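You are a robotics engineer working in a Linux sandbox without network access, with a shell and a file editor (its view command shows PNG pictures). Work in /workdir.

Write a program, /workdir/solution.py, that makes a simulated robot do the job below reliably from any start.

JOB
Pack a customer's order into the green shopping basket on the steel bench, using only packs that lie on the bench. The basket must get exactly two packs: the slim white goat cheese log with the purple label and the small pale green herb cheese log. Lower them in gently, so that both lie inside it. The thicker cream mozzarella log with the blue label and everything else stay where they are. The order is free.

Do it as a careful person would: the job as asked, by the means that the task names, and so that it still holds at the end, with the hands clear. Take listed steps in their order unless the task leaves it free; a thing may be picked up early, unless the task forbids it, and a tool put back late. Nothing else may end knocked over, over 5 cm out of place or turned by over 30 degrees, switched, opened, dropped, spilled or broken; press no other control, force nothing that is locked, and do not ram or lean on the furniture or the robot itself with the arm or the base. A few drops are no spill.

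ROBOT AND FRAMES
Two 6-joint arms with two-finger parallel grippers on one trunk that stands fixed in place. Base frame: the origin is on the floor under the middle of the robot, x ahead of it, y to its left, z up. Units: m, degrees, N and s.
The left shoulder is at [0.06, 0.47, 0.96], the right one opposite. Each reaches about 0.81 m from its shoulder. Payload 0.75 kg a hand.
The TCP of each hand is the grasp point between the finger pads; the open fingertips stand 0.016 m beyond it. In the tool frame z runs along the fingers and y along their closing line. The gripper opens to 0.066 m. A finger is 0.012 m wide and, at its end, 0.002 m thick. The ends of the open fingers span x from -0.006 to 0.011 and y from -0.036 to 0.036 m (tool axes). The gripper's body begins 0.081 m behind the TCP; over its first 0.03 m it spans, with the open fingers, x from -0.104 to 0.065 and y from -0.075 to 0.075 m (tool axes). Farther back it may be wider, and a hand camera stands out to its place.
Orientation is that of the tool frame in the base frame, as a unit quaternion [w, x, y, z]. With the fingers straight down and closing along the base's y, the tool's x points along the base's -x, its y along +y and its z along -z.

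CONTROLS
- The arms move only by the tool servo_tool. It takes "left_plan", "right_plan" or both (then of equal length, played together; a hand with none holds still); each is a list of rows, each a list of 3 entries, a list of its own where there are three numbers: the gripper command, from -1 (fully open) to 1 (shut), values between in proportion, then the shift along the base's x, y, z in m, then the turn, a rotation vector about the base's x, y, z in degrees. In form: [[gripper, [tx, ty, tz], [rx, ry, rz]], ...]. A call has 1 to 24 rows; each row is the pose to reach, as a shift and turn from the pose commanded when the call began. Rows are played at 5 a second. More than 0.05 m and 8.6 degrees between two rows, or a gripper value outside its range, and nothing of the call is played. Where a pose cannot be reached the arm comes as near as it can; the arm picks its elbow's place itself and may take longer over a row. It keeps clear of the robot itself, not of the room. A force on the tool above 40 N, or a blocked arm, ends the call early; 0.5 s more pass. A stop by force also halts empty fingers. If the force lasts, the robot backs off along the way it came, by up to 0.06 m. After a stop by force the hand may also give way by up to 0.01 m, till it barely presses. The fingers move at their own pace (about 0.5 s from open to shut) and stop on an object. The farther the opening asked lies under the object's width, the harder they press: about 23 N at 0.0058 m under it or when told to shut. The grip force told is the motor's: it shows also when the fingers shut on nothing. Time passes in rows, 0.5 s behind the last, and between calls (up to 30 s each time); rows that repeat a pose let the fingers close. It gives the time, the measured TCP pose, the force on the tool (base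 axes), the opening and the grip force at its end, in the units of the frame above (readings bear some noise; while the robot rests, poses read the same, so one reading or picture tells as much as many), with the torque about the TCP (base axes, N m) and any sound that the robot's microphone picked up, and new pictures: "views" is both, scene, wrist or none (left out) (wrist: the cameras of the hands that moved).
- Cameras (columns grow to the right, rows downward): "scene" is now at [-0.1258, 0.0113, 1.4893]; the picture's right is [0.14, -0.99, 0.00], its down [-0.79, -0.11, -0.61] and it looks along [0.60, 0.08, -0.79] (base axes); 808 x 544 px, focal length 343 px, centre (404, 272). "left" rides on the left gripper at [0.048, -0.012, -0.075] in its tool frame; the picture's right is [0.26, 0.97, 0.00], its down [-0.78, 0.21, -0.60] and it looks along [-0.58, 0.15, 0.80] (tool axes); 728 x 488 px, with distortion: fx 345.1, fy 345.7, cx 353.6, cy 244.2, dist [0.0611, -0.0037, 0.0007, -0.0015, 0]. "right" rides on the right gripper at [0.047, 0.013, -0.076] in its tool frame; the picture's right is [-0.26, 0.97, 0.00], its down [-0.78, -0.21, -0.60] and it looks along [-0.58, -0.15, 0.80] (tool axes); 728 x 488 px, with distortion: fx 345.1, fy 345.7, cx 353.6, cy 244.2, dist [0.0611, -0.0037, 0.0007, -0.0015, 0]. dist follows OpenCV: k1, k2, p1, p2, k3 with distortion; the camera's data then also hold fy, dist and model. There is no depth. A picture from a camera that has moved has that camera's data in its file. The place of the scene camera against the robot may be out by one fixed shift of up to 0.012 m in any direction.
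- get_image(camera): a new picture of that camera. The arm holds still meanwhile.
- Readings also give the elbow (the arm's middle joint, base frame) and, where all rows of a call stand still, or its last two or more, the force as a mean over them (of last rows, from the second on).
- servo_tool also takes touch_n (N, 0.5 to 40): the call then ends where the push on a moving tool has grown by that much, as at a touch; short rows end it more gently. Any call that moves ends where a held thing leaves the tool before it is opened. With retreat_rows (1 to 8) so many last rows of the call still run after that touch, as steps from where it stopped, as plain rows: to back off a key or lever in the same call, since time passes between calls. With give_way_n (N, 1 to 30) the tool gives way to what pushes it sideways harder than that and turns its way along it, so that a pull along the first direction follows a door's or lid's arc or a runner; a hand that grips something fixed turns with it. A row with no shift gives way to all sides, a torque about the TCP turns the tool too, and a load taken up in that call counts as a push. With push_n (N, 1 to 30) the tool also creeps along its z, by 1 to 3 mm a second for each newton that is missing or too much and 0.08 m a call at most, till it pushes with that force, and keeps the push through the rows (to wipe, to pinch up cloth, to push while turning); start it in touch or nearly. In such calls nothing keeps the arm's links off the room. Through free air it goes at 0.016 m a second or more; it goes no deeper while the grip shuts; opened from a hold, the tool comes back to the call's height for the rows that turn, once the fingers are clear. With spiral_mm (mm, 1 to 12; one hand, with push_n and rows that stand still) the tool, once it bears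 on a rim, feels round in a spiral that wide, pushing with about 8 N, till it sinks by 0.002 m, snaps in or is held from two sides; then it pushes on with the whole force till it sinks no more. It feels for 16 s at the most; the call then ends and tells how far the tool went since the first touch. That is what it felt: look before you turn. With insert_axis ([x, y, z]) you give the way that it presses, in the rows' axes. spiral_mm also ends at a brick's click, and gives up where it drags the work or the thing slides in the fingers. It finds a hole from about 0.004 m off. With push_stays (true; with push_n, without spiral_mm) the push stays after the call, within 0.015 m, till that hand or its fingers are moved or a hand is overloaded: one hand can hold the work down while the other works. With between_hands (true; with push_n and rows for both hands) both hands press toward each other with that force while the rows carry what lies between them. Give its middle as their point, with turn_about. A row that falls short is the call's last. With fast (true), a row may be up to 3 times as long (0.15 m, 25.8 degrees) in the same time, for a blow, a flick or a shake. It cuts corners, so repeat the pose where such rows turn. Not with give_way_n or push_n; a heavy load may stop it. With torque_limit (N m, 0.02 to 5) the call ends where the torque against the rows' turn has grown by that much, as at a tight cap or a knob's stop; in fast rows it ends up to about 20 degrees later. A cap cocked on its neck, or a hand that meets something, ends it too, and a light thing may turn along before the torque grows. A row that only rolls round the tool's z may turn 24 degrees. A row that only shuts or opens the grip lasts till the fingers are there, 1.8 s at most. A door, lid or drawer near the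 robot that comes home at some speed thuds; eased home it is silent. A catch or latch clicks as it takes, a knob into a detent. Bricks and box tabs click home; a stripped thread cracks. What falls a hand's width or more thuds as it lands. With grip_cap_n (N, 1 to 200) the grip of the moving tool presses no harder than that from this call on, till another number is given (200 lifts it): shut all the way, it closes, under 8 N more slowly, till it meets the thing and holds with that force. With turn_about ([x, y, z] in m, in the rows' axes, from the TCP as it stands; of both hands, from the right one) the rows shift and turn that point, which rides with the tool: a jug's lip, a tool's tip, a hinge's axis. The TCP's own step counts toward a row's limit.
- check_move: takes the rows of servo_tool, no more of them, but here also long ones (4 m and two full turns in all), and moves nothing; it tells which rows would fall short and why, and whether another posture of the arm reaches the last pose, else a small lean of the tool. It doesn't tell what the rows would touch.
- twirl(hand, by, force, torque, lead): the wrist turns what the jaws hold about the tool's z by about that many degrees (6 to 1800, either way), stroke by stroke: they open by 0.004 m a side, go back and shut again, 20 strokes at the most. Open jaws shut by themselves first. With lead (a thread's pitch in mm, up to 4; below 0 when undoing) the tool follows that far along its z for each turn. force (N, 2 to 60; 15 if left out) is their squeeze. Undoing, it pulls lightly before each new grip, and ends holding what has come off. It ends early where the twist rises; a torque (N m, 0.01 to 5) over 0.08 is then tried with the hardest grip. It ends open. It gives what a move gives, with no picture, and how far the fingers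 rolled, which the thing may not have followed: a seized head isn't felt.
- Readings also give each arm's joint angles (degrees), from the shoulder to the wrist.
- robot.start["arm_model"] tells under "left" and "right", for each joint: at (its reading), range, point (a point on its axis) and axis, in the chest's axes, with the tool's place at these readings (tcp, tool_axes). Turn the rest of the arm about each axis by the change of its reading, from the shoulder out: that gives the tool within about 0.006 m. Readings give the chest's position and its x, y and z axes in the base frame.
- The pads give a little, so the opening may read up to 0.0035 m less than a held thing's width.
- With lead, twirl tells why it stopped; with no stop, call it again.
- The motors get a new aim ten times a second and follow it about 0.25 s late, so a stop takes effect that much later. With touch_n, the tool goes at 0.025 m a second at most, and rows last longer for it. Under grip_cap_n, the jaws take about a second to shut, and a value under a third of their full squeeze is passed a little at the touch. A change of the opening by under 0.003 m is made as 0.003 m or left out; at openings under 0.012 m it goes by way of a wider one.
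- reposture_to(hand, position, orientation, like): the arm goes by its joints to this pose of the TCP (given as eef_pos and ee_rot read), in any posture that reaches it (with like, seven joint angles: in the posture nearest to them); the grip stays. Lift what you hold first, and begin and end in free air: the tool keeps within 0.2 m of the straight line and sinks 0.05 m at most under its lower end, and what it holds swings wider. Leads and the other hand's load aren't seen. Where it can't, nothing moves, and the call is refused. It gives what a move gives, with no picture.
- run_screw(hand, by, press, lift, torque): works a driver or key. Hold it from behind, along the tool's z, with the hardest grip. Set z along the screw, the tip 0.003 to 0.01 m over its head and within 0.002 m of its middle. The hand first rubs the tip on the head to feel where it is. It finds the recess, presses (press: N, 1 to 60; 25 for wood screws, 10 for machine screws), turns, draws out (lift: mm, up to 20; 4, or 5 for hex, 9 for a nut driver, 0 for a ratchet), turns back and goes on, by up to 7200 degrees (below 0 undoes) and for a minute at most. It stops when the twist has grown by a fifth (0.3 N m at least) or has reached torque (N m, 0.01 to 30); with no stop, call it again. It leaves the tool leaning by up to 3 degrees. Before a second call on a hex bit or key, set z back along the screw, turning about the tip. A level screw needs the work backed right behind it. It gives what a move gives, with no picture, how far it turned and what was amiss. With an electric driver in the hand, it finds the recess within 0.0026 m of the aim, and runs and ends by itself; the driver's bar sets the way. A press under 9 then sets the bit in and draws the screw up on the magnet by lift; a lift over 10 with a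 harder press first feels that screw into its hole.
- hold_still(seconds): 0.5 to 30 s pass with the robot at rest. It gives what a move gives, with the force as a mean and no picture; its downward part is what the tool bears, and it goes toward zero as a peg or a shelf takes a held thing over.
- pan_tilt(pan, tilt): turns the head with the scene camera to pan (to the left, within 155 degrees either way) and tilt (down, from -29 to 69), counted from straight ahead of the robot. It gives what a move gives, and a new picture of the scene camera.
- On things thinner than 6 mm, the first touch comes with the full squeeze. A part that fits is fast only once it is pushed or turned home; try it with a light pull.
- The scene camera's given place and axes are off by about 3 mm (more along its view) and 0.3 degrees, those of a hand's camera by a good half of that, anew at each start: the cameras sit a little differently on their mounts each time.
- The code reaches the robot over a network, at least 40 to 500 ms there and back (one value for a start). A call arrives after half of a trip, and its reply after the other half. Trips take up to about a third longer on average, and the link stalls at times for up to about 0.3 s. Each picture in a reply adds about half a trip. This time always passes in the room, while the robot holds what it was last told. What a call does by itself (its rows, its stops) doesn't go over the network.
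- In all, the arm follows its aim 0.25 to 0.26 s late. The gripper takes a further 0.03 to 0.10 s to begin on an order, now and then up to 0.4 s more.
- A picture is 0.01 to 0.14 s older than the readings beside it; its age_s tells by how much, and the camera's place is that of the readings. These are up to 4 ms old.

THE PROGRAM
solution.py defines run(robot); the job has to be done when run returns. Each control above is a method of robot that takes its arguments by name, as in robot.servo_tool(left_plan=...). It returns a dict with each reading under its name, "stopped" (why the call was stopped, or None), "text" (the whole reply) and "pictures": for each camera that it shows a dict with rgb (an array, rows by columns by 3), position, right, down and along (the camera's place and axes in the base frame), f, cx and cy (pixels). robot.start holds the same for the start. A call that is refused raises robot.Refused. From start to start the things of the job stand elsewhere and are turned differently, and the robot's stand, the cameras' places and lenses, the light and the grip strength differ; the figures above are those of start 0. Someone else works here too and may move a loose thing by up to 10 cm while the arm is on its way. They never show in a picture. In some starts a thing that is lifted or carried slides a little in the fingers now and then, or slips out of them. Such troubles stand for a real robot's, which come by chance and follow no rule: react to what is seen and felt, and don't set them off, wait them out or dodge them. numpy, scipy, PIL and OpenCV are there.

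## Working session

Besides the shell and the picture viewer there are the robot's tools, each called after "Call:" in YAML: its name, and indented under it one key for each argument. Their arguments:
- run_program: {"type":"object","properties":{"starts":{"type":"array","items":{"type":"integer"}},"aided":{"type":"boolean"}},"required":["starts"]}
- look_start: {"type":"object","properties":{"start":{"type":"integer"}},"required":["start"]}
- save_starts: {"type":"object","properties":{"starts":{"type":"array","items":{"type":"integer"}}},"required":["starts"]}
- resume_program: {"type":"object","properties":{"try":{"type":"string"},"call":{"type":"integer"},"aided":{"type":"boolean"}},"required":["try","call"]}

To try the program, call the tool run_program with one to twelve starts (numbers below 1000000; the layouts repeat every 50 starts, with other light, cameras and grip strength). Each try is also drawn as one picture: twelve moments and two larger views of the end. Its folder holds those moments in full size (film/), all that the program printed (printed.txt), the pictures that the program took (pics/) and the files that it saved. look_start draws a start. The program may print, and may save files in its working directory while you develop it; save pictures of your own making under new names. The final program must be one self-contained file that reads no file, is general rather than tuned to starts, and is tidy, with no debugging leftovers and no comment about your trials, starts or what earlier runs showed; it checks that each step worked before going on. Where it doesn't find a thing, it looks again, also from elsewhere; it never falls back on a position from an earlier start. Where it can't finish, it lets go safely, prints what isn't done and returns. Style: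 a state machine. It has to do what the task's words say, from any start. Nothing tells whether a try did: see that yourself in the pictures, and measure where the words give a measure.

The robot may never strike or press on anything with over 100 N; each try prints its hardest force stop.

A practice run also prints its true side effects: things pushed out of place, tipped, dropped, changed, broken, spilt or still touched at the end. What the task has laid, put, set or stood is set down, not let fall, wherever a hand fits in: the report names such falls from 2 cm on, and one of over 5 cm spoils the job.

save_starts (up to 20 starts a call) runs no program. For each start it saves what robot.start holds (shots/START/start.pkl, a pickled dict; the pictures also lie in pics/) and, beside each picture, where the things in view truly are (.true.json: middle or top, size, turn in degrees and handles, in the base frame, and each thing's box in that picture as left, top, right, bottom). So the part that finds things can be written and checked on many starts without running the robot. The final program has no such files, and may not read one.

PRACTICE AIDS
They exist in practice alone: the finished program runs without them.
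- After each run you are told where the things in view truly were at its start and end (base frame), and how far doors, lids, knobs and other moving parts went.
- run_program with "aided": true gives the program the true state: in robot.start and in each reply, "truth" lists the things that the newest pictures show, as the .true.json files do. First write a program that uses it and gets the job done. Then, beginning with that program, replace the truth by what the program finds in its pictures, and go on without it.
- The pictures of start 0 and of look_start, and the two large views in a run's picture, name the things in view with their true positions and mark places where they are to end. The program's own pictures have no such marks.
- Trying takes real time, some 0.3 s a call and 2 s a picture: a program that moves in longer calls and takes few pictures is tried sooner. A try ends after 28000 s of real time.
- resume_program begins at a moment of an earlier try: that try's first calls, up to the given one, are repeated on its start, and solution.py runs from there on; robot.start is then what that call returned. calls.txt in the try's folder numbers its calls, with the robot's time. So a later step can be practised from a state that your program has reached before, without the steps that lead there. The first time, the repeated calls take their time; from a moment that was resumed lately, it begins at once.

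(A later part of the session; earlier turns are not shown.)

```bash
cd /workdir && cat build.sh && wc -l src/*.py dev/*.py && cat src/a_head.py src/b_geom.py
```

```text
#!/bin/sh
cd /workdir; cat src/*.py > solution.py; [ "$1" = dev ] && cat dev/rec.py >> solution.py; python3 -m py_compile solution.py && wc -l solution.py
   94 src/a_head.py
  221 src/b_geom.py
  117 src/c1_camera.py
  167 src/c2_edges.py
   61 src/c3_logs.py
  148 src/d_plan.py
  181 src/e_arm.py
  242 src/f_job.py
   74 dev/ba.py
   11 dev/cal_cache.py
   19 dev/data.py
   26 dev/e1.py
   14 dev/e2.py
   19 dev/e3.py
   22 dev/e4.py
   30 dev/kin.py
   13 dev/lib.py
   33 dev/rec.py
   35 dev/rl.py
   16 dev/t_cal.py
   11 dev/t_find.py
   30 dev/t_logs.py
   12 dev/t_plan.py
   27 dev/vz.py
   39 dev/xlib.py
 1662 total
"""Pack the goat cheese log and the herb cheese log into the shopping basket.

The scene camera finds the basket.  Each arm measures its own joint offsets from a few pictures of
its hand camera, finds its log by outline and label, and lowers it along a path planned against a
model of the basket.  Where the forearm would meet the rim first, the log goes to the other hand.
Lengths are in metres and angles in radians; poses are 4 x 4 matrices in the base frame.
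"""
from dataclasses import dataclass, replace
from enum import Enum, auto
from functools import cache, cached_property
from itertools import combinations, product

import cv2
import numpy as np
from scipy.optimize import differential_evolution
from scipy.spatial.transform import Rotation

DEG = np.pi / 180

# The workplace
BENCH_Z = 0.8
BASKET_FLOOR_Z = 0.804
BASKET_TOP_Z = 1.041
WALL_TOP_Z = 1.03
FOOT_HALF = np.array([0.17, 0.105])         # half length and half width of the wall at the bench
WALL_FLARE = 0.032                          # how far the wall leans out up to the rim
LIP_HALF = np.array([0.215, 0.15])
HANDLE_HALF = np.array([0.209, 0.144])      # the centre line of the handles folded on the rim
HANDLE_Z, HANDLE_RADIUS, HANDLE_BEND, HANDLE_GAP = 1.034, 0.0035, 0.034, 0.04

# The robot
UPPER_ARM, FOREARM, HAND = 0.3058, 0.3, 0.1997
UPPER_ARM_CRANK = 11.23 * DEG
JOINT_LOW = np.array([-100, -70, 24, -150, 20, -160]) * DEG
JOINT_HIGH = np.array([100, 66, 150, 150, 119, 160]) * DEG
FRICTION_LEAD = np.array([0.15, 0.65, 0.5, 0.1, 0.25, 0.1]) * DEG   # of a command over a turning joint
FINGERTIP = 0.016
FULL_OPENING = 0.066
OPEN, SHUT = -1.0, 1.0
SIDES = {"left": 1, "right": -1}
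HAND_BOXES = (((-0.006, -0.038, -0.005), (0.011, 0.038, 0.016)),        # in the tool's frame
              ((-0.016, -0.05, -0.04), (0.02, 0.05, -0.005)),
              ((-0.03, -0.062, -0.072), (0.03, 0.062, -0.04)),
              ((-0.035, -0.076, -0.111), (0.035, 0.076, -0.072)),
              ((0.03, -0.028, -0.092), (0.065, 0.028, -0.06)),
              ((-0.105, -0.024, -0.135), (-0.03, 0.024, -0.088)),
              ((-0.032, -0.032, -0.2), (0.032, 0.032, -0.111)))
FINGER_WEDGE = np.array([(-0.009, -0.002, 0.019), (0.013, -0.002, 0.019),  # y counts from the pad
                         (-0.019, -0.002, -0.06), (0.029, 0.012, -0.038), (-0.01, 0.05, -0.05)])
FOREARM_BOXES = (((-0.02, -0.04, -0.125), (0.02, 0.04, 0.018)),         # from the wrist
                 ((-0.013, -0.022, -0.26), (0.013, 0.022, -0.125)))

# How the job is done
CONTACT_N = 16.0                            # an upward push that is more than the joints' friction
MOST_SETBACKS = 8                           # for each log
GRIP_DEPTH = 0.004                          # how far a log's middle lies beyond the TCP
HELD_OPENING = (0.036, 0.06)
CARRY_Z = 1.13
PARK = (0.22, 0.55, 1.16)                   # for the left arm; the right one mirrors it
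STATIONS = np.array([                       # likewise: x, y, z, then yaw and leans in degrees
    (0.3, 0.47, 1.16, 0, 0, 0), (0.22, 0.38, 1.13, 0, 0, 0), (0.25, 0.52, 1, -10, 0, 0),
    (0.42, 0.55, 1.08, -25, 0, 0), (0.42, 0.42, 1.16, -65, -10, 0), (0.26, 0.3, 1.2, -45, -15, -15),
    (0.33, 0.16, 1.2, -35, -15, -15), (0.24, 0.36, 1.16, -15, 10, -10)])
HEAD_ANGLES = ((0, 47), (0, 40), (15, 52), (-15, 52))
BENCH_LOW, BENCH_HIGH = np.array([0.24, -0.85]), np.array([0.75, 0.85])     # the part within reach
LOOKOUTS = [(x, sign * y) for x, y in ((0.4, 0.36), (0.33, 0.22), (0.42, 0.58), (0.56, 0.36), (0.3, 0.04))
            for sign in (-1, 1)]
HOVER = 0.055                               # how far short of a log the hand stops for a last look
STANDOFF = 0.08                             # the same, before it takes a log from the other hand
HANDS_APART = 0.022                         # along a log that both hands hold
BEST_SIGHT = np.array([0, -0.316, 0.949])   # the middle of a hand camera's view past the fingers
BASKET_SPREAD = np.array([0.02, 0.02, 0.01, 0, 0, 5 * DEG])
LOG_SPREAD = np.array([0.015, 0.015, 0.001, 0, 0, 12 * DEG])
HELD_SPREAD = np.array([0.012, 0.001, 0.006, 2 * DEG, 12 * DEG, 2 * DEG])
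MEETING_SPREAD = np.array([0.01, 0.01, 0.006, 3 * DEG, 5 * DEG, 5 * DEG])
HANDOVER_COST = 0.022                       # as much as a gap of 15 mm under a log that is let go
CALIBRATION_STAGES = [(degrees * DEG, reach) for degrees, reach in (    # for rays, and for the rim
    (4, 0), (2, 0), (1, 0), (0.5, 0), (0.3, 0), (0.2, 0.015), (0.2, 0.01), (0.2, 0.006), (0.2, 0.004), (0.2, 0.004))]


@dataclass(frozen=True)
class Kind:
    name: str
    length: float
    width: float
    height: float
    label_tint: tuple       # the logarithms of red and of blue over green
    grip_n: float = 0.0


GOAT = Kind("goat cheese log", 0.15, 0.05, 0.042, (0.2, 0.28), grip_n=11.0)
HERB = Kind("herb cheese log", 0.13, 0.05, 0.042, (0.0, -0.5), grip_n=6.0)
MOZZARELLA = Kind("mozzarella log", 0.15, 0.064, 0.05, (-0.32, 0.14))
KINDS, ORDER = (GOAT, HERB, MOZZARELLA), (HERB, GOAT)


# ------------------------------------------------------------------------------------- geometry

def ramp(value, zero_at, one_at):
    return np.clip((value - zero_at) / (one_at - zero_at), 0, 1)


def vector(x, y, z):
    return np.stack(np.broadcast_arrays(x, y, z), -1).astype(float)


def frame(position=(0, 0, 0), rotvec=(0, 0, 0)):
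    """The pose of a position and a rotation vector; either may be a stack."""
    position, rotvec = np.broadcast_arrays(np.asarray(position, float), np.asarray(rotvec, float))
    pose = np.zeros(position.shape[:-1] + (4, 4))
    turns = Rotation.from_rotvec(np.array(rotvec).reshape(-1, 3)).as_matrix()
    pose[..., :3, :3] = turns.reshape(position.shape + (3,))
    pose[..., :3, 3] = position
    pose[..., 3, 3] = 1
    return pose


def shift(x=0, y=0, z=0):
    return frame(vector(x, y, z))


def turn(x=0, y=0, z=0):
    return frame(rotvec=vector(x, y, z))


def origin(pose):
    return pose[..., :3, 3]


def heading(pose):
    return np.arctan2(pose[..., 1, 0], pose[..., 0, 0])


def transform(pose, points):
    return points @ np.swapaxes(pose[..., :3, :3], -1, -2) + pose[..., None, :3, 3]


def rotation_between(start, end):
    """The rotation vector, in the base's axes, that turns one pose into the other."""
    return Rotation.from_matrix(end[..., :3, :3] @ np.swapaxes(start[..., :3, :3], -1, -2)).as_rotvec()


def displaced(pose, by=(0, 0, 0), rotvec=(0, 0, 0)):
    """The pose shifted, and turned about its own origin, in the base's axes."""
    return frame(origin(pose) + by, rotvec) @ frame(-origin(pose)) @ pose


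def straight_path(start, end, steps=12):
    share = np.linspace(0, 1, steps + 1)[:, None]
    return displaced(start, share * (origin(end) - origin(start)), share * rotation_between(start, end))


def hanging_pose(position, yaw, lean=(0, 0, 0)):
    """A tool pose with the fingers down and the camera looking toward yaw, then leaned."""
    return frame(position, lean) @ turn(z=yaw) @ turn(y=np.pi)


def rounded_box_distance(x, y, half_x, half_y, radius):
    """Signed distance to a rectangle with round corners."""
    x, y = np.abs(x) - half_x + radius, np.abs(y) - half_y + radius
    return np.hypot(np.maximum(x, 0), np.maximum(y, 0)) + np.minimum(np.maximum(x, y), 0) - radius


def prism_distance(sideways, upward):
    """Signed distance to a prism, from those to its side and to its top."""
    return (np.hypot(np.maximum(sideways, 0), np.maximum(upward, 0))
            + np.minimum(np.maximum(sideways, upward), 0))


def edge_points(boxes, spacing):
    """Points along the edges of boxes."""
    points = []
    for low, high in boxes:
        axes = [np.linspace(a, b, int(np.ceil((b - a) / spacing)) + 1) for a, b in zip(low, high)]
        grid = np.array(list(product(*axes)))
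        points.append(grid[((grid == low) | (grid == high)).sum(1) >= 2])
    return np.vstack(points)


def resampled(line, count):
    """Evenly spaced points on a closed line."""
    line = np.vstack([line, line[:1]])
    run = np.r_[0, np.cumsum(np.linalg.norm(np.diff(line, axis=0), axis=1))]
    spots = np.linspace(0, run[-1], count, endpoint=False)
    return np.stack([np.interp(spots, run, column) for column in line.T], 1)


def rounded_loop(half, radius, z, count):
    """Evenly spaced points on a level rectangle with round corners, anticlockwise."""
    angles = (np.arange(32) + 0.5) * np.pi / 16
    round_about = np.c_[np.cos(angles), np.sin(angles)]
    loop = np.sign(round_about) * (half - radius) + radius * round_about
    return resampled(np.c_[loop, np.full(len(loop), z)], count)


HAND_POINTS = edge_points(HAND_BOXES, 0.035)
FOREARM_POINTS = edge_points(FOREARM_BOXES, 0.02)
HANDLE_LINE = rounded_loop(HANDLE_HALF, HANDLE_BEND, HANDLE_Z, 160)


@dataclass
class Log:
    """A cheese log; its pose has x along its length."""
    kind: Kind
    pose: np.ndarray

    def distance(self, points):
        x, y, z = np.moveaxis(transform(np.linalg.inv(self.pose), points), -1, 0)
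        sideways = rounded_box_distance(x, y, self.kind.length / 2, self.kind.width / 2, 0.005)
        return prism_distance(sideways, z - self.kind.height / 2)

    def turned_like(self, other):
        """The same log, with its x axis the way round that is nearer to the other's."""
        return replace(self, pose=self.pose @ turn(z=np.pi * (self.pose[:3, 0] @ other.pose[:3, 0] < 0)))

    def lies_like(self, other):
        apart = np.linalg.norm(origin(self.pose) - origin(other.pose))
        return apart < 0.02 and abs(self.pose[:3, 0] @ other.pose[:3, 0]) > np.cos(12 * DEG)

    def gap_to(self, other):
        """The room between two logs that lie on one floor."""
        spine = vector(np.linspace(-1, 1, 9) * (self.kind.length / 2 - 0.018), 0, 0)
        return other.distance(transform(self.pose, spine)).min(-1) - self.kind.width / 2

    def outline(self, view):
        """Points on the log's silhouette that the view shows, and its normals there."""
        points = log_points(self.kind)
        hull = cv2.convexHull(view.project(transform(self.pose, points)).astype(np.float32), returnPoints=False)
        points = resampled(points[hull.ravel()], 80)
        pixels = view.project(transform(self.pose, points))
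        shown = sample(view.usable, pixels) > 0.99
        return points[shown], outward_normals(pixels, pixels.mean(0))[shown]

    @staticmethod
    def edge_strength(view, pixels, normals):
        xx, xy, yy = np.moveaxis(sample(view.creases, pixels), -1, 0)
        x, y = normals.T
        return (xx * x * x + 2 * xy * x * y + yy * y * y) * (1 - 0.8 * sample(view.busy, pixels + 7 * normals))


@cache
def log_points(kind):
    """Points on a log's wrapper: a rounded tube that is crimped flat at both ends."""
    angles = np.linspace(0, 2 * np.pi, 16, endpoint=False)
    y = np.sign(np.cos(angles)) * np.abs(np.cos(angles)) ** 0.7 * kind.width / 2
    z = np.sign(np.sin(angles)) * np.abs(np.sin(angles)) ** 0.7 * kind.height / 2
    rings = [vector(end * (kind.length / 2 - inset), y, z * swell)
             for end in (-1, 1) for inset, swell in ((0, 0.05), (0.016, 0.65), (0.034, 1))]
    return np.vstack(rings)


@dataclass
class Basket:
    """The basket; its pose has x along its length and z = 0 on the floor of the room."""
    pose: np.ndarray

    def _wall_distance(self, points):
        x, y, z = np.moveaxis(transform(np.linalg.inv(self.pose), points), -1, 0)
        flare = WALL_FLARE * np.clip((z - BENCH_Z) / (WALL_TOP_Z - BENCH_Z), 0, 1)
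        return x, y, z, rounded_box_distance(x, y, FOOT_HALF[0] + flare, FOOT_HALF[1] + flare, 0.035)

    def room_outside(self, points):
        """Clearance of points that have to stay beside or above the basket."""
        x, y, z, wall = self._wall_distance(points)
        lip = rounded_box_distance(x, y, *LIP_HALF, 0.045)
        return np.minimum(prism_distance(wall, z - BASKET_TOP_Z),
                          prism_distance(lip, np.abs(z - BASKET_TOP_Z + 0.016) - 0.016))

    def room_inside(self, points):
        """Clearance of points that have to stay in or above the basket."""
        _, _, z, wall = self._wall_distance(points)
        return prism_distance(-wall - 0.002, z - BASKET_TOP_Z)

    def outline(self, view):
        """Points on the inner edge of the handles that lie on the rim, and its normals in the view."""
        eye = origin(np.linalg.inv(self.pose) @ view.pose)
        aside = np.cross(np.roll(HANDLE_LINE, -1, 0) - np.roll(HANDLE_LINE, 1, 0), HANDLE_LINE - eye)
        points = HANDLE_LINE + HANDLE_RADIUS * aside / np.linalg.norm(aside, axis=1, keepdims=True)
        pixels = view.project(transform(self.pose, points))
        normals = outward_normals(pixels, view.project(transform(self.pose, points * (0.98, 0.98, 1))))
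        shown = (np.abs(points[:, 0]) > HANDLE_GAP) & (sample(view.usable, pixels) > 0.99)
        return points[shown], normals[shown]

    @staticmethod
    def edge_strength(view, pixels, normals):
        drop = sample(view.green, pixels - 1.5 * normals) - sample(view.green, pixels + 1.5 * normals)
        return np.maximum(drop, 0) * sample(view.dark, pixels + 2 * normals)


# ----------------------------------------------------------------------------------- kinematics

def link_frames(shoulder, joints):
    """The forearm's frame at the wrist and the tool's frame, for joint angles."""
    waist, lift, elbow, roll, pitch, twist = np.moveaxis(joints, -1, 0)
    upper = frame(shoulder, vector(0, 0, waist)) @ turn(y=lift + UPPER_ARM_CRANK)
    forearm = (upper @ frame((0, 0, UPPER_ARM), vector(0, elbow - UPPER_ARM_CRANK, 0))
               @ frame((0, 0, FOREARM), vector(0, 0, roll)))
    return forearm, forearm @ turn(y=pitch) @ frame((0, 0, HAND), vector(0, 0, twist))


def solve_joints(shoulder, pose):
    """The joint angles, elbow up, for a tool pose, and by how much they overstep their ranges."""
    x, y, z = np.moveaxis(origin(pose) - HAND * pose[..., :3, 2] - shoulder, -1, 0)
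    distance = np.sqrt(x * x + y * y + z * z)
    span = np.clip(distance, 0.05, UPPER_ARM + FOREARM - 1e-6)
    waist, slope = np.arctan2(y, x), np.arctan2(np.hypot(x, y), z)
    upper = slope - np.arccos((UPPER_ARM ** 2 + span ** 2 - FOREARM ** 2) / (2 * UPPER_ARM * span))
    fore = slope + np.arccos((FOREARM ** 2 + span ** 2 - UPPER_ARM ** 2) / (2 * FOREARM * span))
    wrist = turn(y=-fore) @ turn(z=-waist) @ pose
    joints = np.stack([waist, upper - UPPER_ARM_CRANK, fore - upper + UPPER_ARM_CRANK,
                       np.arctan2(wrist[..., 1, 2], wrist[..., 0, 2]),
                       np.arccos(np.clip(wrist[..., 2, 2], -1, 1)),
                       np.arctan2(wrist[..., 2, 1], -wrist[..., 2, 0])], -1)
    excess = np.abs(joints - np.clip(joints, JOINT_LOW, JOINT_HIGH)).sum(-1)
    return joints, excess + 10 * np.abs(distance - span)
```

```bash
cd /workdir && cat src/c1_camera.py src/c2_edges.py src/c3_logs.py
```

```text
# -------------------------------------------------------------------------------------- cameras

class View:
    """A picture, and its camera as carried by the head or by an arm with fingers that far open."""

    def __init__(self, picture, carrier, opening=FULL_OPENING):
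        self.rgb, self.carrier, self.opening = np.ascontiguousarray(picture["rgb"]), carrier, opening
        self.focal = np.array([picture["f"], picture.get("fy", picture["f"])])
        self.centre = np.array([picture["cx"], picture["cy"]])
        self.distortion = np.array(picture.get("dist", np.zeros(5)), float)
        axes = np.array([picture["right"], picture["down"], picture["along"]]).T
        self.given = frame(picture["position"], Rotation.from_matrix(axes).as_rotvec())

    @property
    def pose(self):
        return self.carrier.camera_pose(self, self.carrier.errors)

    def project(self, points, pose=None):
        """The pixels of points; those behind the camera fall far outside the picture."""
        local = transform(np.linalg.inv(self.pose if pose is None else pose), points)
        x, y = np.moveaxis(local[..., :2] / np.maximum(local[..., 2:], 1e-3), -1, 0)
        k1, k2, p1, p2, _ = self.distortion
        square = np.minimum(x * x + y * y, 4)
        radial = 1 + square * (k1 + square * k2)
        bent = np.stack([x * radial + 2 * p1 * x * y + p2 * (square + 2 * x * x),
                         y * radial + 2 * p2 * x * y + p1 * (square + 2 * y * y)], -1)
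        return np.where(local[..., 2:] > 1e-3, bent * self.focal + self.centre, -1e4)

    def rays(self, pixels):
        """Unit vectors through pixels, in the camera's axes."""
        flat = (np.asarray(pixels, float) - self.centre) / self.focal
        flat = cv2.undistortPoints(flat.reshape(-1, 1, 2), np.eye(3), self.distortion).reshape(-1, 2)
        rays = np.c_[flat, np.ones(len(flat))]
        return rays / np.linalg.norm(rays, axis=1, keepdims=True)

    @cached_property
    def features(self):
        """Rays and descriptors of the picture's distinctive spots."""
        grey = cv2.cvtColor(self.rgb, cv2.COLOR_RGB2GRAY)
        sift = cv2.SIFT_create(nfeatures=1800, contrastThreshold=0.015, enable_precise_upscale=True)
        spots, descriptors = sift.detectAndCompute(grey, self.clear.astype(np.uint8))
        if len(spots) < 2:
            return np.zeros((0, 3)), np.zeros((0, 128), np.float32)
        return self.rays([s.pt for s in spots]), np.sqrt(descriptors / (descriptors.sum(1, keepdims=True) + 1e-6))

    @cached_property
    def clear(self):
        """The pixels that the hand's own fingers don't cover."""
        return self.carrier.clear_pixels(self)

    @cached_property
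    def usable(self):
        """One for the clear pixels away from the picture's border, else zero."""
        return cv2.erode(self.clear.astype(np.float32), np.ones((7, 7)), borderValue=0)

    @cached_property
    def smooth(self):
        return cv2.GaussianBlur(self.rgb.astype(np.float32), (0, 0), 0.8)

    @cached_property
    def green(self):
        red, green, blue = np.moveaxis(self.smooth, -1, 0)
        return ramp((green - np.maximum(red, blue)) / (green + 8), 0.03, 0.33)

    @cached_property
    def dark(self):
        return ramp(self.smooth.max(-1), 170, 110)

    @cached_property
    def lit(self):
        """The clear pixels that are brighter than most, but not blown out."""
        level = self.smooth.mean(-1)
        shown = self.clear & (self.smooth.max(-1) < 250)
        return shown & (level >= np.median(level[shown])) if shown.any() else self.clear

    @cached_property
    def tints(self):
        """The logarithms of red and blue over green, with the picture's colour cast taken out."""
        tones = np.log(self.smooth + 8)
        tints = tones[..., ::2] - tones[..., 1:2]
        return tints - np.clip(np.median(tints[self.lit], axis=0), -0.08, 0.08)

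    @cached_property
    def labels(self):
        """For each kind of log, how much each pixel looks like its label."""
        def likeness(tint):
            x, y = tint / np.hypot(*tint)
            along, across = self.tints @ (x, y) / np.hypot(*tint), np.abs(self.tints @ (-y, x))
            return (ramp(along, 0.5, 0.7) * ramp(along, 2, 1.7) * ramp(across, 0.13, 0.08)).astype(np.float32)

        return {kind: likeness(np.array(kind.label_tint)) for kind in KINDS}

    @cached_property
    def pale(self):
        """How much each pixel looks like a log's bare wrapper."""
        bright = self.smooth.mean(-1) / np.percentile(self.smooth[self.clear].mean(-1), 90)
        tinted = np.linalg.norm((self.tints - (0, -0.07)) * (1, 0.55), axis=-1)
        return (ramp(bright, 0.35, 0.5) * ramp(tinted, 0.15, 0.1)).astype(np.float32)

    @cached_property
    def creases(self):
        """The tensor xx, xy, yy of sharp edges, which soft shadows lack; its trace is one on a clear edge."""
        tones = np.sqrt(self.smooth + 20)
        sharp, soft = (np.array(np.gradient(cv2.GaussianBlur(tones, (0, 0), blur), axis=(0, 1))) for blur in (0.7, 2.6))
        fine = sharp - soft
        dy, dx = fine * np.clip((fine * sharp).sum((0, 3)) / ((fine * fine).sum((0, 3)) + 1e-9), 0, 1)[..., None]
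        tensor = cv2.GaussianBlur(np.dstack([(dx * dx).sum(-1), (dx * dy).sum(-1), (dy * dy).sum(-1)]), (0, 0), 0.8)
        energy = tensor[..., 0] + tensor[..., 2] + 1e-9
        grain = max(np.percentile(energy[self.lit], 25), 1.5e-4)
        beyond_grain = np.maximum(1 - 6 * grain / energy, 0)
        return tensor * (beyond_grain / (cv2.dilate(energy, np.ones((5, 5))) + 5 * grain))[..., None]

    @cached_property
    def busy(self):
        return cv2.GaussianBlur(cv2.dilate(self.creases[..., 0] + self.creases[..., 2], np.ones((3, 3))), (0, 0), 1)


# ---------------------------------------------------------------------------- fitting to pictures

def sample(image, pixels):
    """An image's values at pixels, and zero outside it."""
    shape = pixels.shape[:-1] + image.shape[2:]
    if not pixels.size:
        return np.zeros(shape)
    flat = np.clip(pixels, -1e4, 1e4).astype(np.float32).reshape(-1, pixels.shape[-2], 2)
    return cv2.remap(image, flat, None, cv2.INTER_LINEAR, borderMode=cv2.BORDER_CONSTANT).reshape(shape)


def level_grid(low, high, cell, z):
    x, y = np.meshgrid(np.arange(low[0], high[0], cell), np.arange(low[1], high[1], cell), indexing="ij")
    return vector(x, y, z)


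def band(distance, middle, half_width):
    """Weights that sum to one, for the cells at about that distance."""
    weights = np.maximum(1 - np.abs(distance - middle) / half_width, 0)
    return weights / weights.sum()


def best_placements(grid, maps, stencil, radius, count):
    """The level poses, at least a radius within a grid, where a stencil matches maps best.

    stencil(along, across, yaw) gives weights for each map, for cells within the radius.
    """
    cell = grid[1, 0, 0] - grid[0, 0, 0]
    reach = round(radius / cell)
    x, y = np.mgrid[-reach:reach + 1, -reach:reach + 1] * cell
    yaws = np.arange(0, np.pi, cell / radius * 1.8)
    scores = np.zeros(yaws.shape + maps[0].shape, np.float32)
    for score, yaw in zip(scores, yaws):
        along, across = x * np.cos(yaw) + y * np.sin(yaw), y * np.cos(yaw) - x * np.sin(yaw)
        for layer, weights in zip(maps, stencil(along, across, yaw)):
            score += cv2.filter2D(layer, -1, weights.astype(np.float32), borderType=cv2.BORDER_CONSTANT)
    best = scores.max(0)
    peaks = np.argwhere(best == cv2.dilate(best, np.ones((7, 7))))
    peaks = peaks[((peaks >= reach) & (peaks < np.subtract(best.shape, reach))).all(1)]
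    peaks = peaks[np.argsort(-best[tuple(peaks.T)])[:count]]
    return [frame(grid[i, j], (0, 0, yaws[scores[:, i, j].argmax()])) for i, j in peaks]


def outward_normals(pixels, inner):
    """Unit normals of a closed line of pixels, pointing away from inner pixels."""
    tangents = np.roll(pixels, -1, 0) - np.roll(pixels, 1, 0)
    normals = tangents[:, ::-1] * (1, -1) / (np.linalg.norm(tangents, axis=1, keepdims=True) + 1e-9)
    return normals * np.sign(((pixels - inner) * normals).sum(1, keepdims=True))


def improved(scaled, misses):
    """One Gauss-Newton step, for parameters and misses that are both scaled to a spread of one."""
    units, miss = np.eye(len(scaled)), misses(scaled)
    slopes = np.stack([(misses(scaled + 1e-3 * unit) - miss) / 1e-3 for unit in units], 1)
    return scaled - np.linalg.lstsq(np.vstack([slopes, units]), np.r_[miss, scaled], rcond=None)[0]


class Edges:
    """The edges that a view shows within reach of a thing's outline."""

    def __init__(self, view, thing, reach):
        self.view = view
        self.points, self.normals = thing.outline(view)
        points = transform(thing.pose, self.points)
        pixels = view.project(points)
        scale = view.focal[0] / np.linalg.norm(points - origin(view.pose), axis=1)
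        steps = np.linspace(-1, 1, 25)[:, None]
        found = thing.edge_strength(view, pixels + (steps * reach * scale)[..., None] * self.normals, self.normals)
        found = found * sample(view.usable, pixels) * (1 - 0.6 * steps ** 2)
        step = steps[found.argmax(0), 0]
        self.strength = found.max(0)
        self.targets = pixels + (step * reach * scale)[:, None] * self.normals
        self.weights = self.strength / (1 + 4 * step ** 2) / max(reach / 2, 0.002) / scale

    def misses(self, pose, camera=None):
        pixels = self.view.project(transform(pose, self.points), camera)
        return ((pixels - self.targets) * self.normals).sum(1) * self.weights


def fitted(thing, views, spread, reaches):
    """The thing moved so that its outline runs along edges; spread is how far it may shift and turn."""
    scaled = np.zeros(6)

    def posed(p):
        return thing.pose @ frame(*np.split(p * spread, 2))

    for reach in reaches:
        found = [(Edges(view, replace(thing, pose=posed(scaled)), reach), view.pose) for view in views]
        scaled = improved(scaled, lambda p: np.concatenate([edges.misses(posed(p), eye) for edges, eye in found]))
    return replace(thing, pose=posed(scaled))


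def support(thing, views, reach=0.004):
    """How well edges confirm the shown part of a thing's outline, from 0 to 1."""
    return np.concatenate([np.zeros(5)] + [Edges(view, thing, reach).strength for view in views]).mean()


def find_basket(view):
    """The basket in a picture from above, or None."""
    def stencil(along, across, _):
        distance = rounded_box_distance(along, across, *HANDLE_HALF, HANDLE_BEND)
        return [band(distance, -0.018, 0.012) - band(distance, 0.002, 0.01)]

    grid = level_grid((-0.05, -0.7), (1.05, 0.7), 0.005, HANDLE_Z)
    maps = [sample(view.green, view.project(grid))]
    baskets = [fitted(Basket(shift(z=-HANDLE_Z) @ pose), [view], BASKET_SPREAD, (0.02, 0.015, 0.01, 0.006, 0.004))
               for pose in best_placements(grid, maps, stencil, 0.26, 5)]
    basket = max(baskets, key=lambda basket: support(basket, [view]))
    return basket if support(basket, [view]) > 0.48 else None


def matched_rays(first, second, most=60):
    """Pairs of rays of two views toward the same spots."""
    (rays_a, a), (rays_b, b) = first.features, second.features
    if min(len(a), len(b)) < 2:
        return np.zeros((0, 2, 3))
    distance = np.sqrt(np.maximum(2 - 2 * a @ b.T, 0))
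    nearest = distance.argmin(1)
    best, second_best = np.partition(distance, 1, axis=1)[:, :2].T
    ratio = best / (second_best + 1e-6)
    good = np.flatnonzero((ratio < 0.8) & (distance.argmin(0)[nearest] == np.arange(len(a))))
    good = good[np.argsort(ratio[good])][:most]
    return np.stack([rays_a[good], rays_b[nearest[good]]], 1)


def calibrate(views, basket):
    """Fit the errors of the cameras' carriers, so that all views agree on spots and on the basket.

    Gives the basket, and for each carrier the number of its rays that meet their partners.
    """
    carriers = list(dict.fromkeys(view.carrier for view in views))
    spreads = [carrier.spread for carrier in carriers] + [BASKET_SPREAD * (1, 1, 0, 0, 0, 1)]
    spread, cuts = np.concatenate(spreads), np.cumsum([len(part) for part in spreads])[:-1]
    pairs = {(i, j): matched_rays(views[i], views[j]) for i, j in combinations(range(len(views)), 2)
             if np.linalg.norm(origin(views[i].given) - origin(views[j].given)) > 0.04}
    index = np.concatenate([np.tile(pair, (len(rays), 1)) for pair, rays in pairs.items()])
    rays = np.concatenate(list(pairs.values()))

    def unpacked(scaled):
        *errors, move = np.split(scaled * spread, cuts)
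        errors = dict(zip(carriers, errors))
        cameras = np.array([view.carrier.camera_pose(view, errors[view.carrier]) for view in views])
        return errors, cameras, basket.pose @ frame(move[:3] - (0, 0, basket.pose[2, 3]), move[3:])

    def ray_misses(cameras):
        a, b = np.einsum("nkij,nkj->kni", cameras[index, :3, :3], rays)
        base = origin(cameras[index[:, 1]]) - origin(cameras[index[:, 0]])
        across_a, across_b = np.cross(base, a), np.cross(base, b)
        return (across_a * b).sum(1) / np.sqrt((across_a ** 2 + across_b ** 2).sum(1))

    def misses(scaled):
        _, cameras, pose = unpacked(scaled)
        return np.concatenate([weights * ray_misses(cameras)]
                              + [edges.misses(pose, camera) for edges, camera in zip(found, cameras)])

    scaled = np.zeros(len(spread))
    for tolerance, reach in CALIBRATION_STAGES:
        errors, cameras, pose = unpacked(scaled)
        for carrier in carriers:
            carrier.errors = errors[carrier]
        weights = 0.5 / tolerance / (1 + (ray_misses(cameras) / tolerance) ** 2)
        found = [Edges(view, Basket(pose), reach) for view in views] if reach else []
        scaled = improved(scaled, misses)
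    meeting = np.bincount(index[np.abs(ray_misses(cameras)) < 0.3 * DEG].ravel(), minlength=len(views))
    return Basket(pose), {carrier: meeting[[view.carrier is carrier for view in views]].sum() for carrier in carriers}


def log_placements(view, kind, floor_z, low, high):
    """Rough poses of log-like outlines on a level floor, with their middles within bounds."""
    def stencil(along, across, _):
        distance = rounded_box_distance(along, across, kind.length / 2, kind.width / 2 + 0.002, 0.008)
        middle = np.maximum(rounded_box_distance(along, across, 0.025, kind.width / 2, 0.005), 0)
        return band(distance, 0, 0.007) - band(distance, 0.017, 0.008), 1.5 * band(middle, 0, 0.015)

    radius = 0.105
    fine = level_grid(np.subtract(low, radius), np.add(high, radius), 0.0015, floor_z + kind.height / 2)
    pixels = view.project(fine)
    usable = sample(view.usable, pixels)
    busy = cv2.dilate(sample(view.busy, pixels), np.ones((3, 3))) * usable + 0.3 * (1 - usable)
    label = sample(view.labels[kind], pixels) * usable
    return best_placements(fine[::2, ::2], [busy[::2, ::2], label[::2, ::2]], stencil, radius, 8)


@dataclass
class Sighting:
    """A log fitted to a view, with the evidence for it."""
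    log: Log
    outline: float          # how well edges confirm each of its sides
    pale: float             # the shares of its silhouette that look like bare wrapper,
    own: float              # like its own label
    foreign: float          # and like another log's label

    @classmethod
    def near(cls, log, view, spread=LOG_SPREAD):
        log = fitted(log, [view], spread, (0.016, 0.012, 0.008, 0.006, 0.004))
        edges = Edges(view, log, 0.005)
        x, y = edges.points[:, 0] / (log.kind.length / 2 - 0.004), edges.points[:, 1]
        sides = [x > 1, x < -1, (np.abs(x) < 1) & (y > 0), (np.abs(x) < 1) & (y < 0)]
        outline = np.prod([edges.strength[side].mean() if side.sum() >= 5 else 0.25 for side in sides]) ** 0.25
        mask = np.zeros(view.clear.shape, np.uint8)
        pixels = view.project(transform(log.pose, log_points(log.kind) * 0.92))
        cv2.fillConvexPoly(mask, cv2.convexHull(np.round(pixels).astype(np.int32)), 1)
        mask = (mask > 0) & view.clear
        labels = {kind: view.labels[kind][mask].sum() / (mask.sum() + 50) for kind in KINDS}
        own = labels.pop(log.kind)
        return cls(log, outline, view.pale[mask].sum() / (mask.sum() + 50), own, max(labels.values()))

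    @property
    def labelled(self):
        return self.own > 0.015 and self.own > 4 * self.foreign

    @property
    def rating(self):
        """Above zero where the evidence is enough."""
        if self.pale < 0.6 or self.foreign > max(0.008, self.own / 4):
            return self.outline - 1
        return self.outline - (0.33 if self.labelled else 0.41)


def find_log(view, kind, floor_z, low, high, expected=None):
    """The best sighting of a log on a level floor with its middle within bounds, or None."""
    poses = log_placements(view, kind, floor_z, low, high) + ([] if expected is None else [expected])
    sightings = [Sighting.near(Log(kind, pose), view) for pose in poses]
    for sighting in sorted(sightings, key=lambda s: -s.rating)[:2]:
        sightings += [Sighting.near(Log(kind, sighting.log.pose @ shift(x=along)), view) for along in (-0.025, 0.025)]
    return max((s for s in sightings if s.rating > 0), key=lambda s: s.rating, default=None)
```

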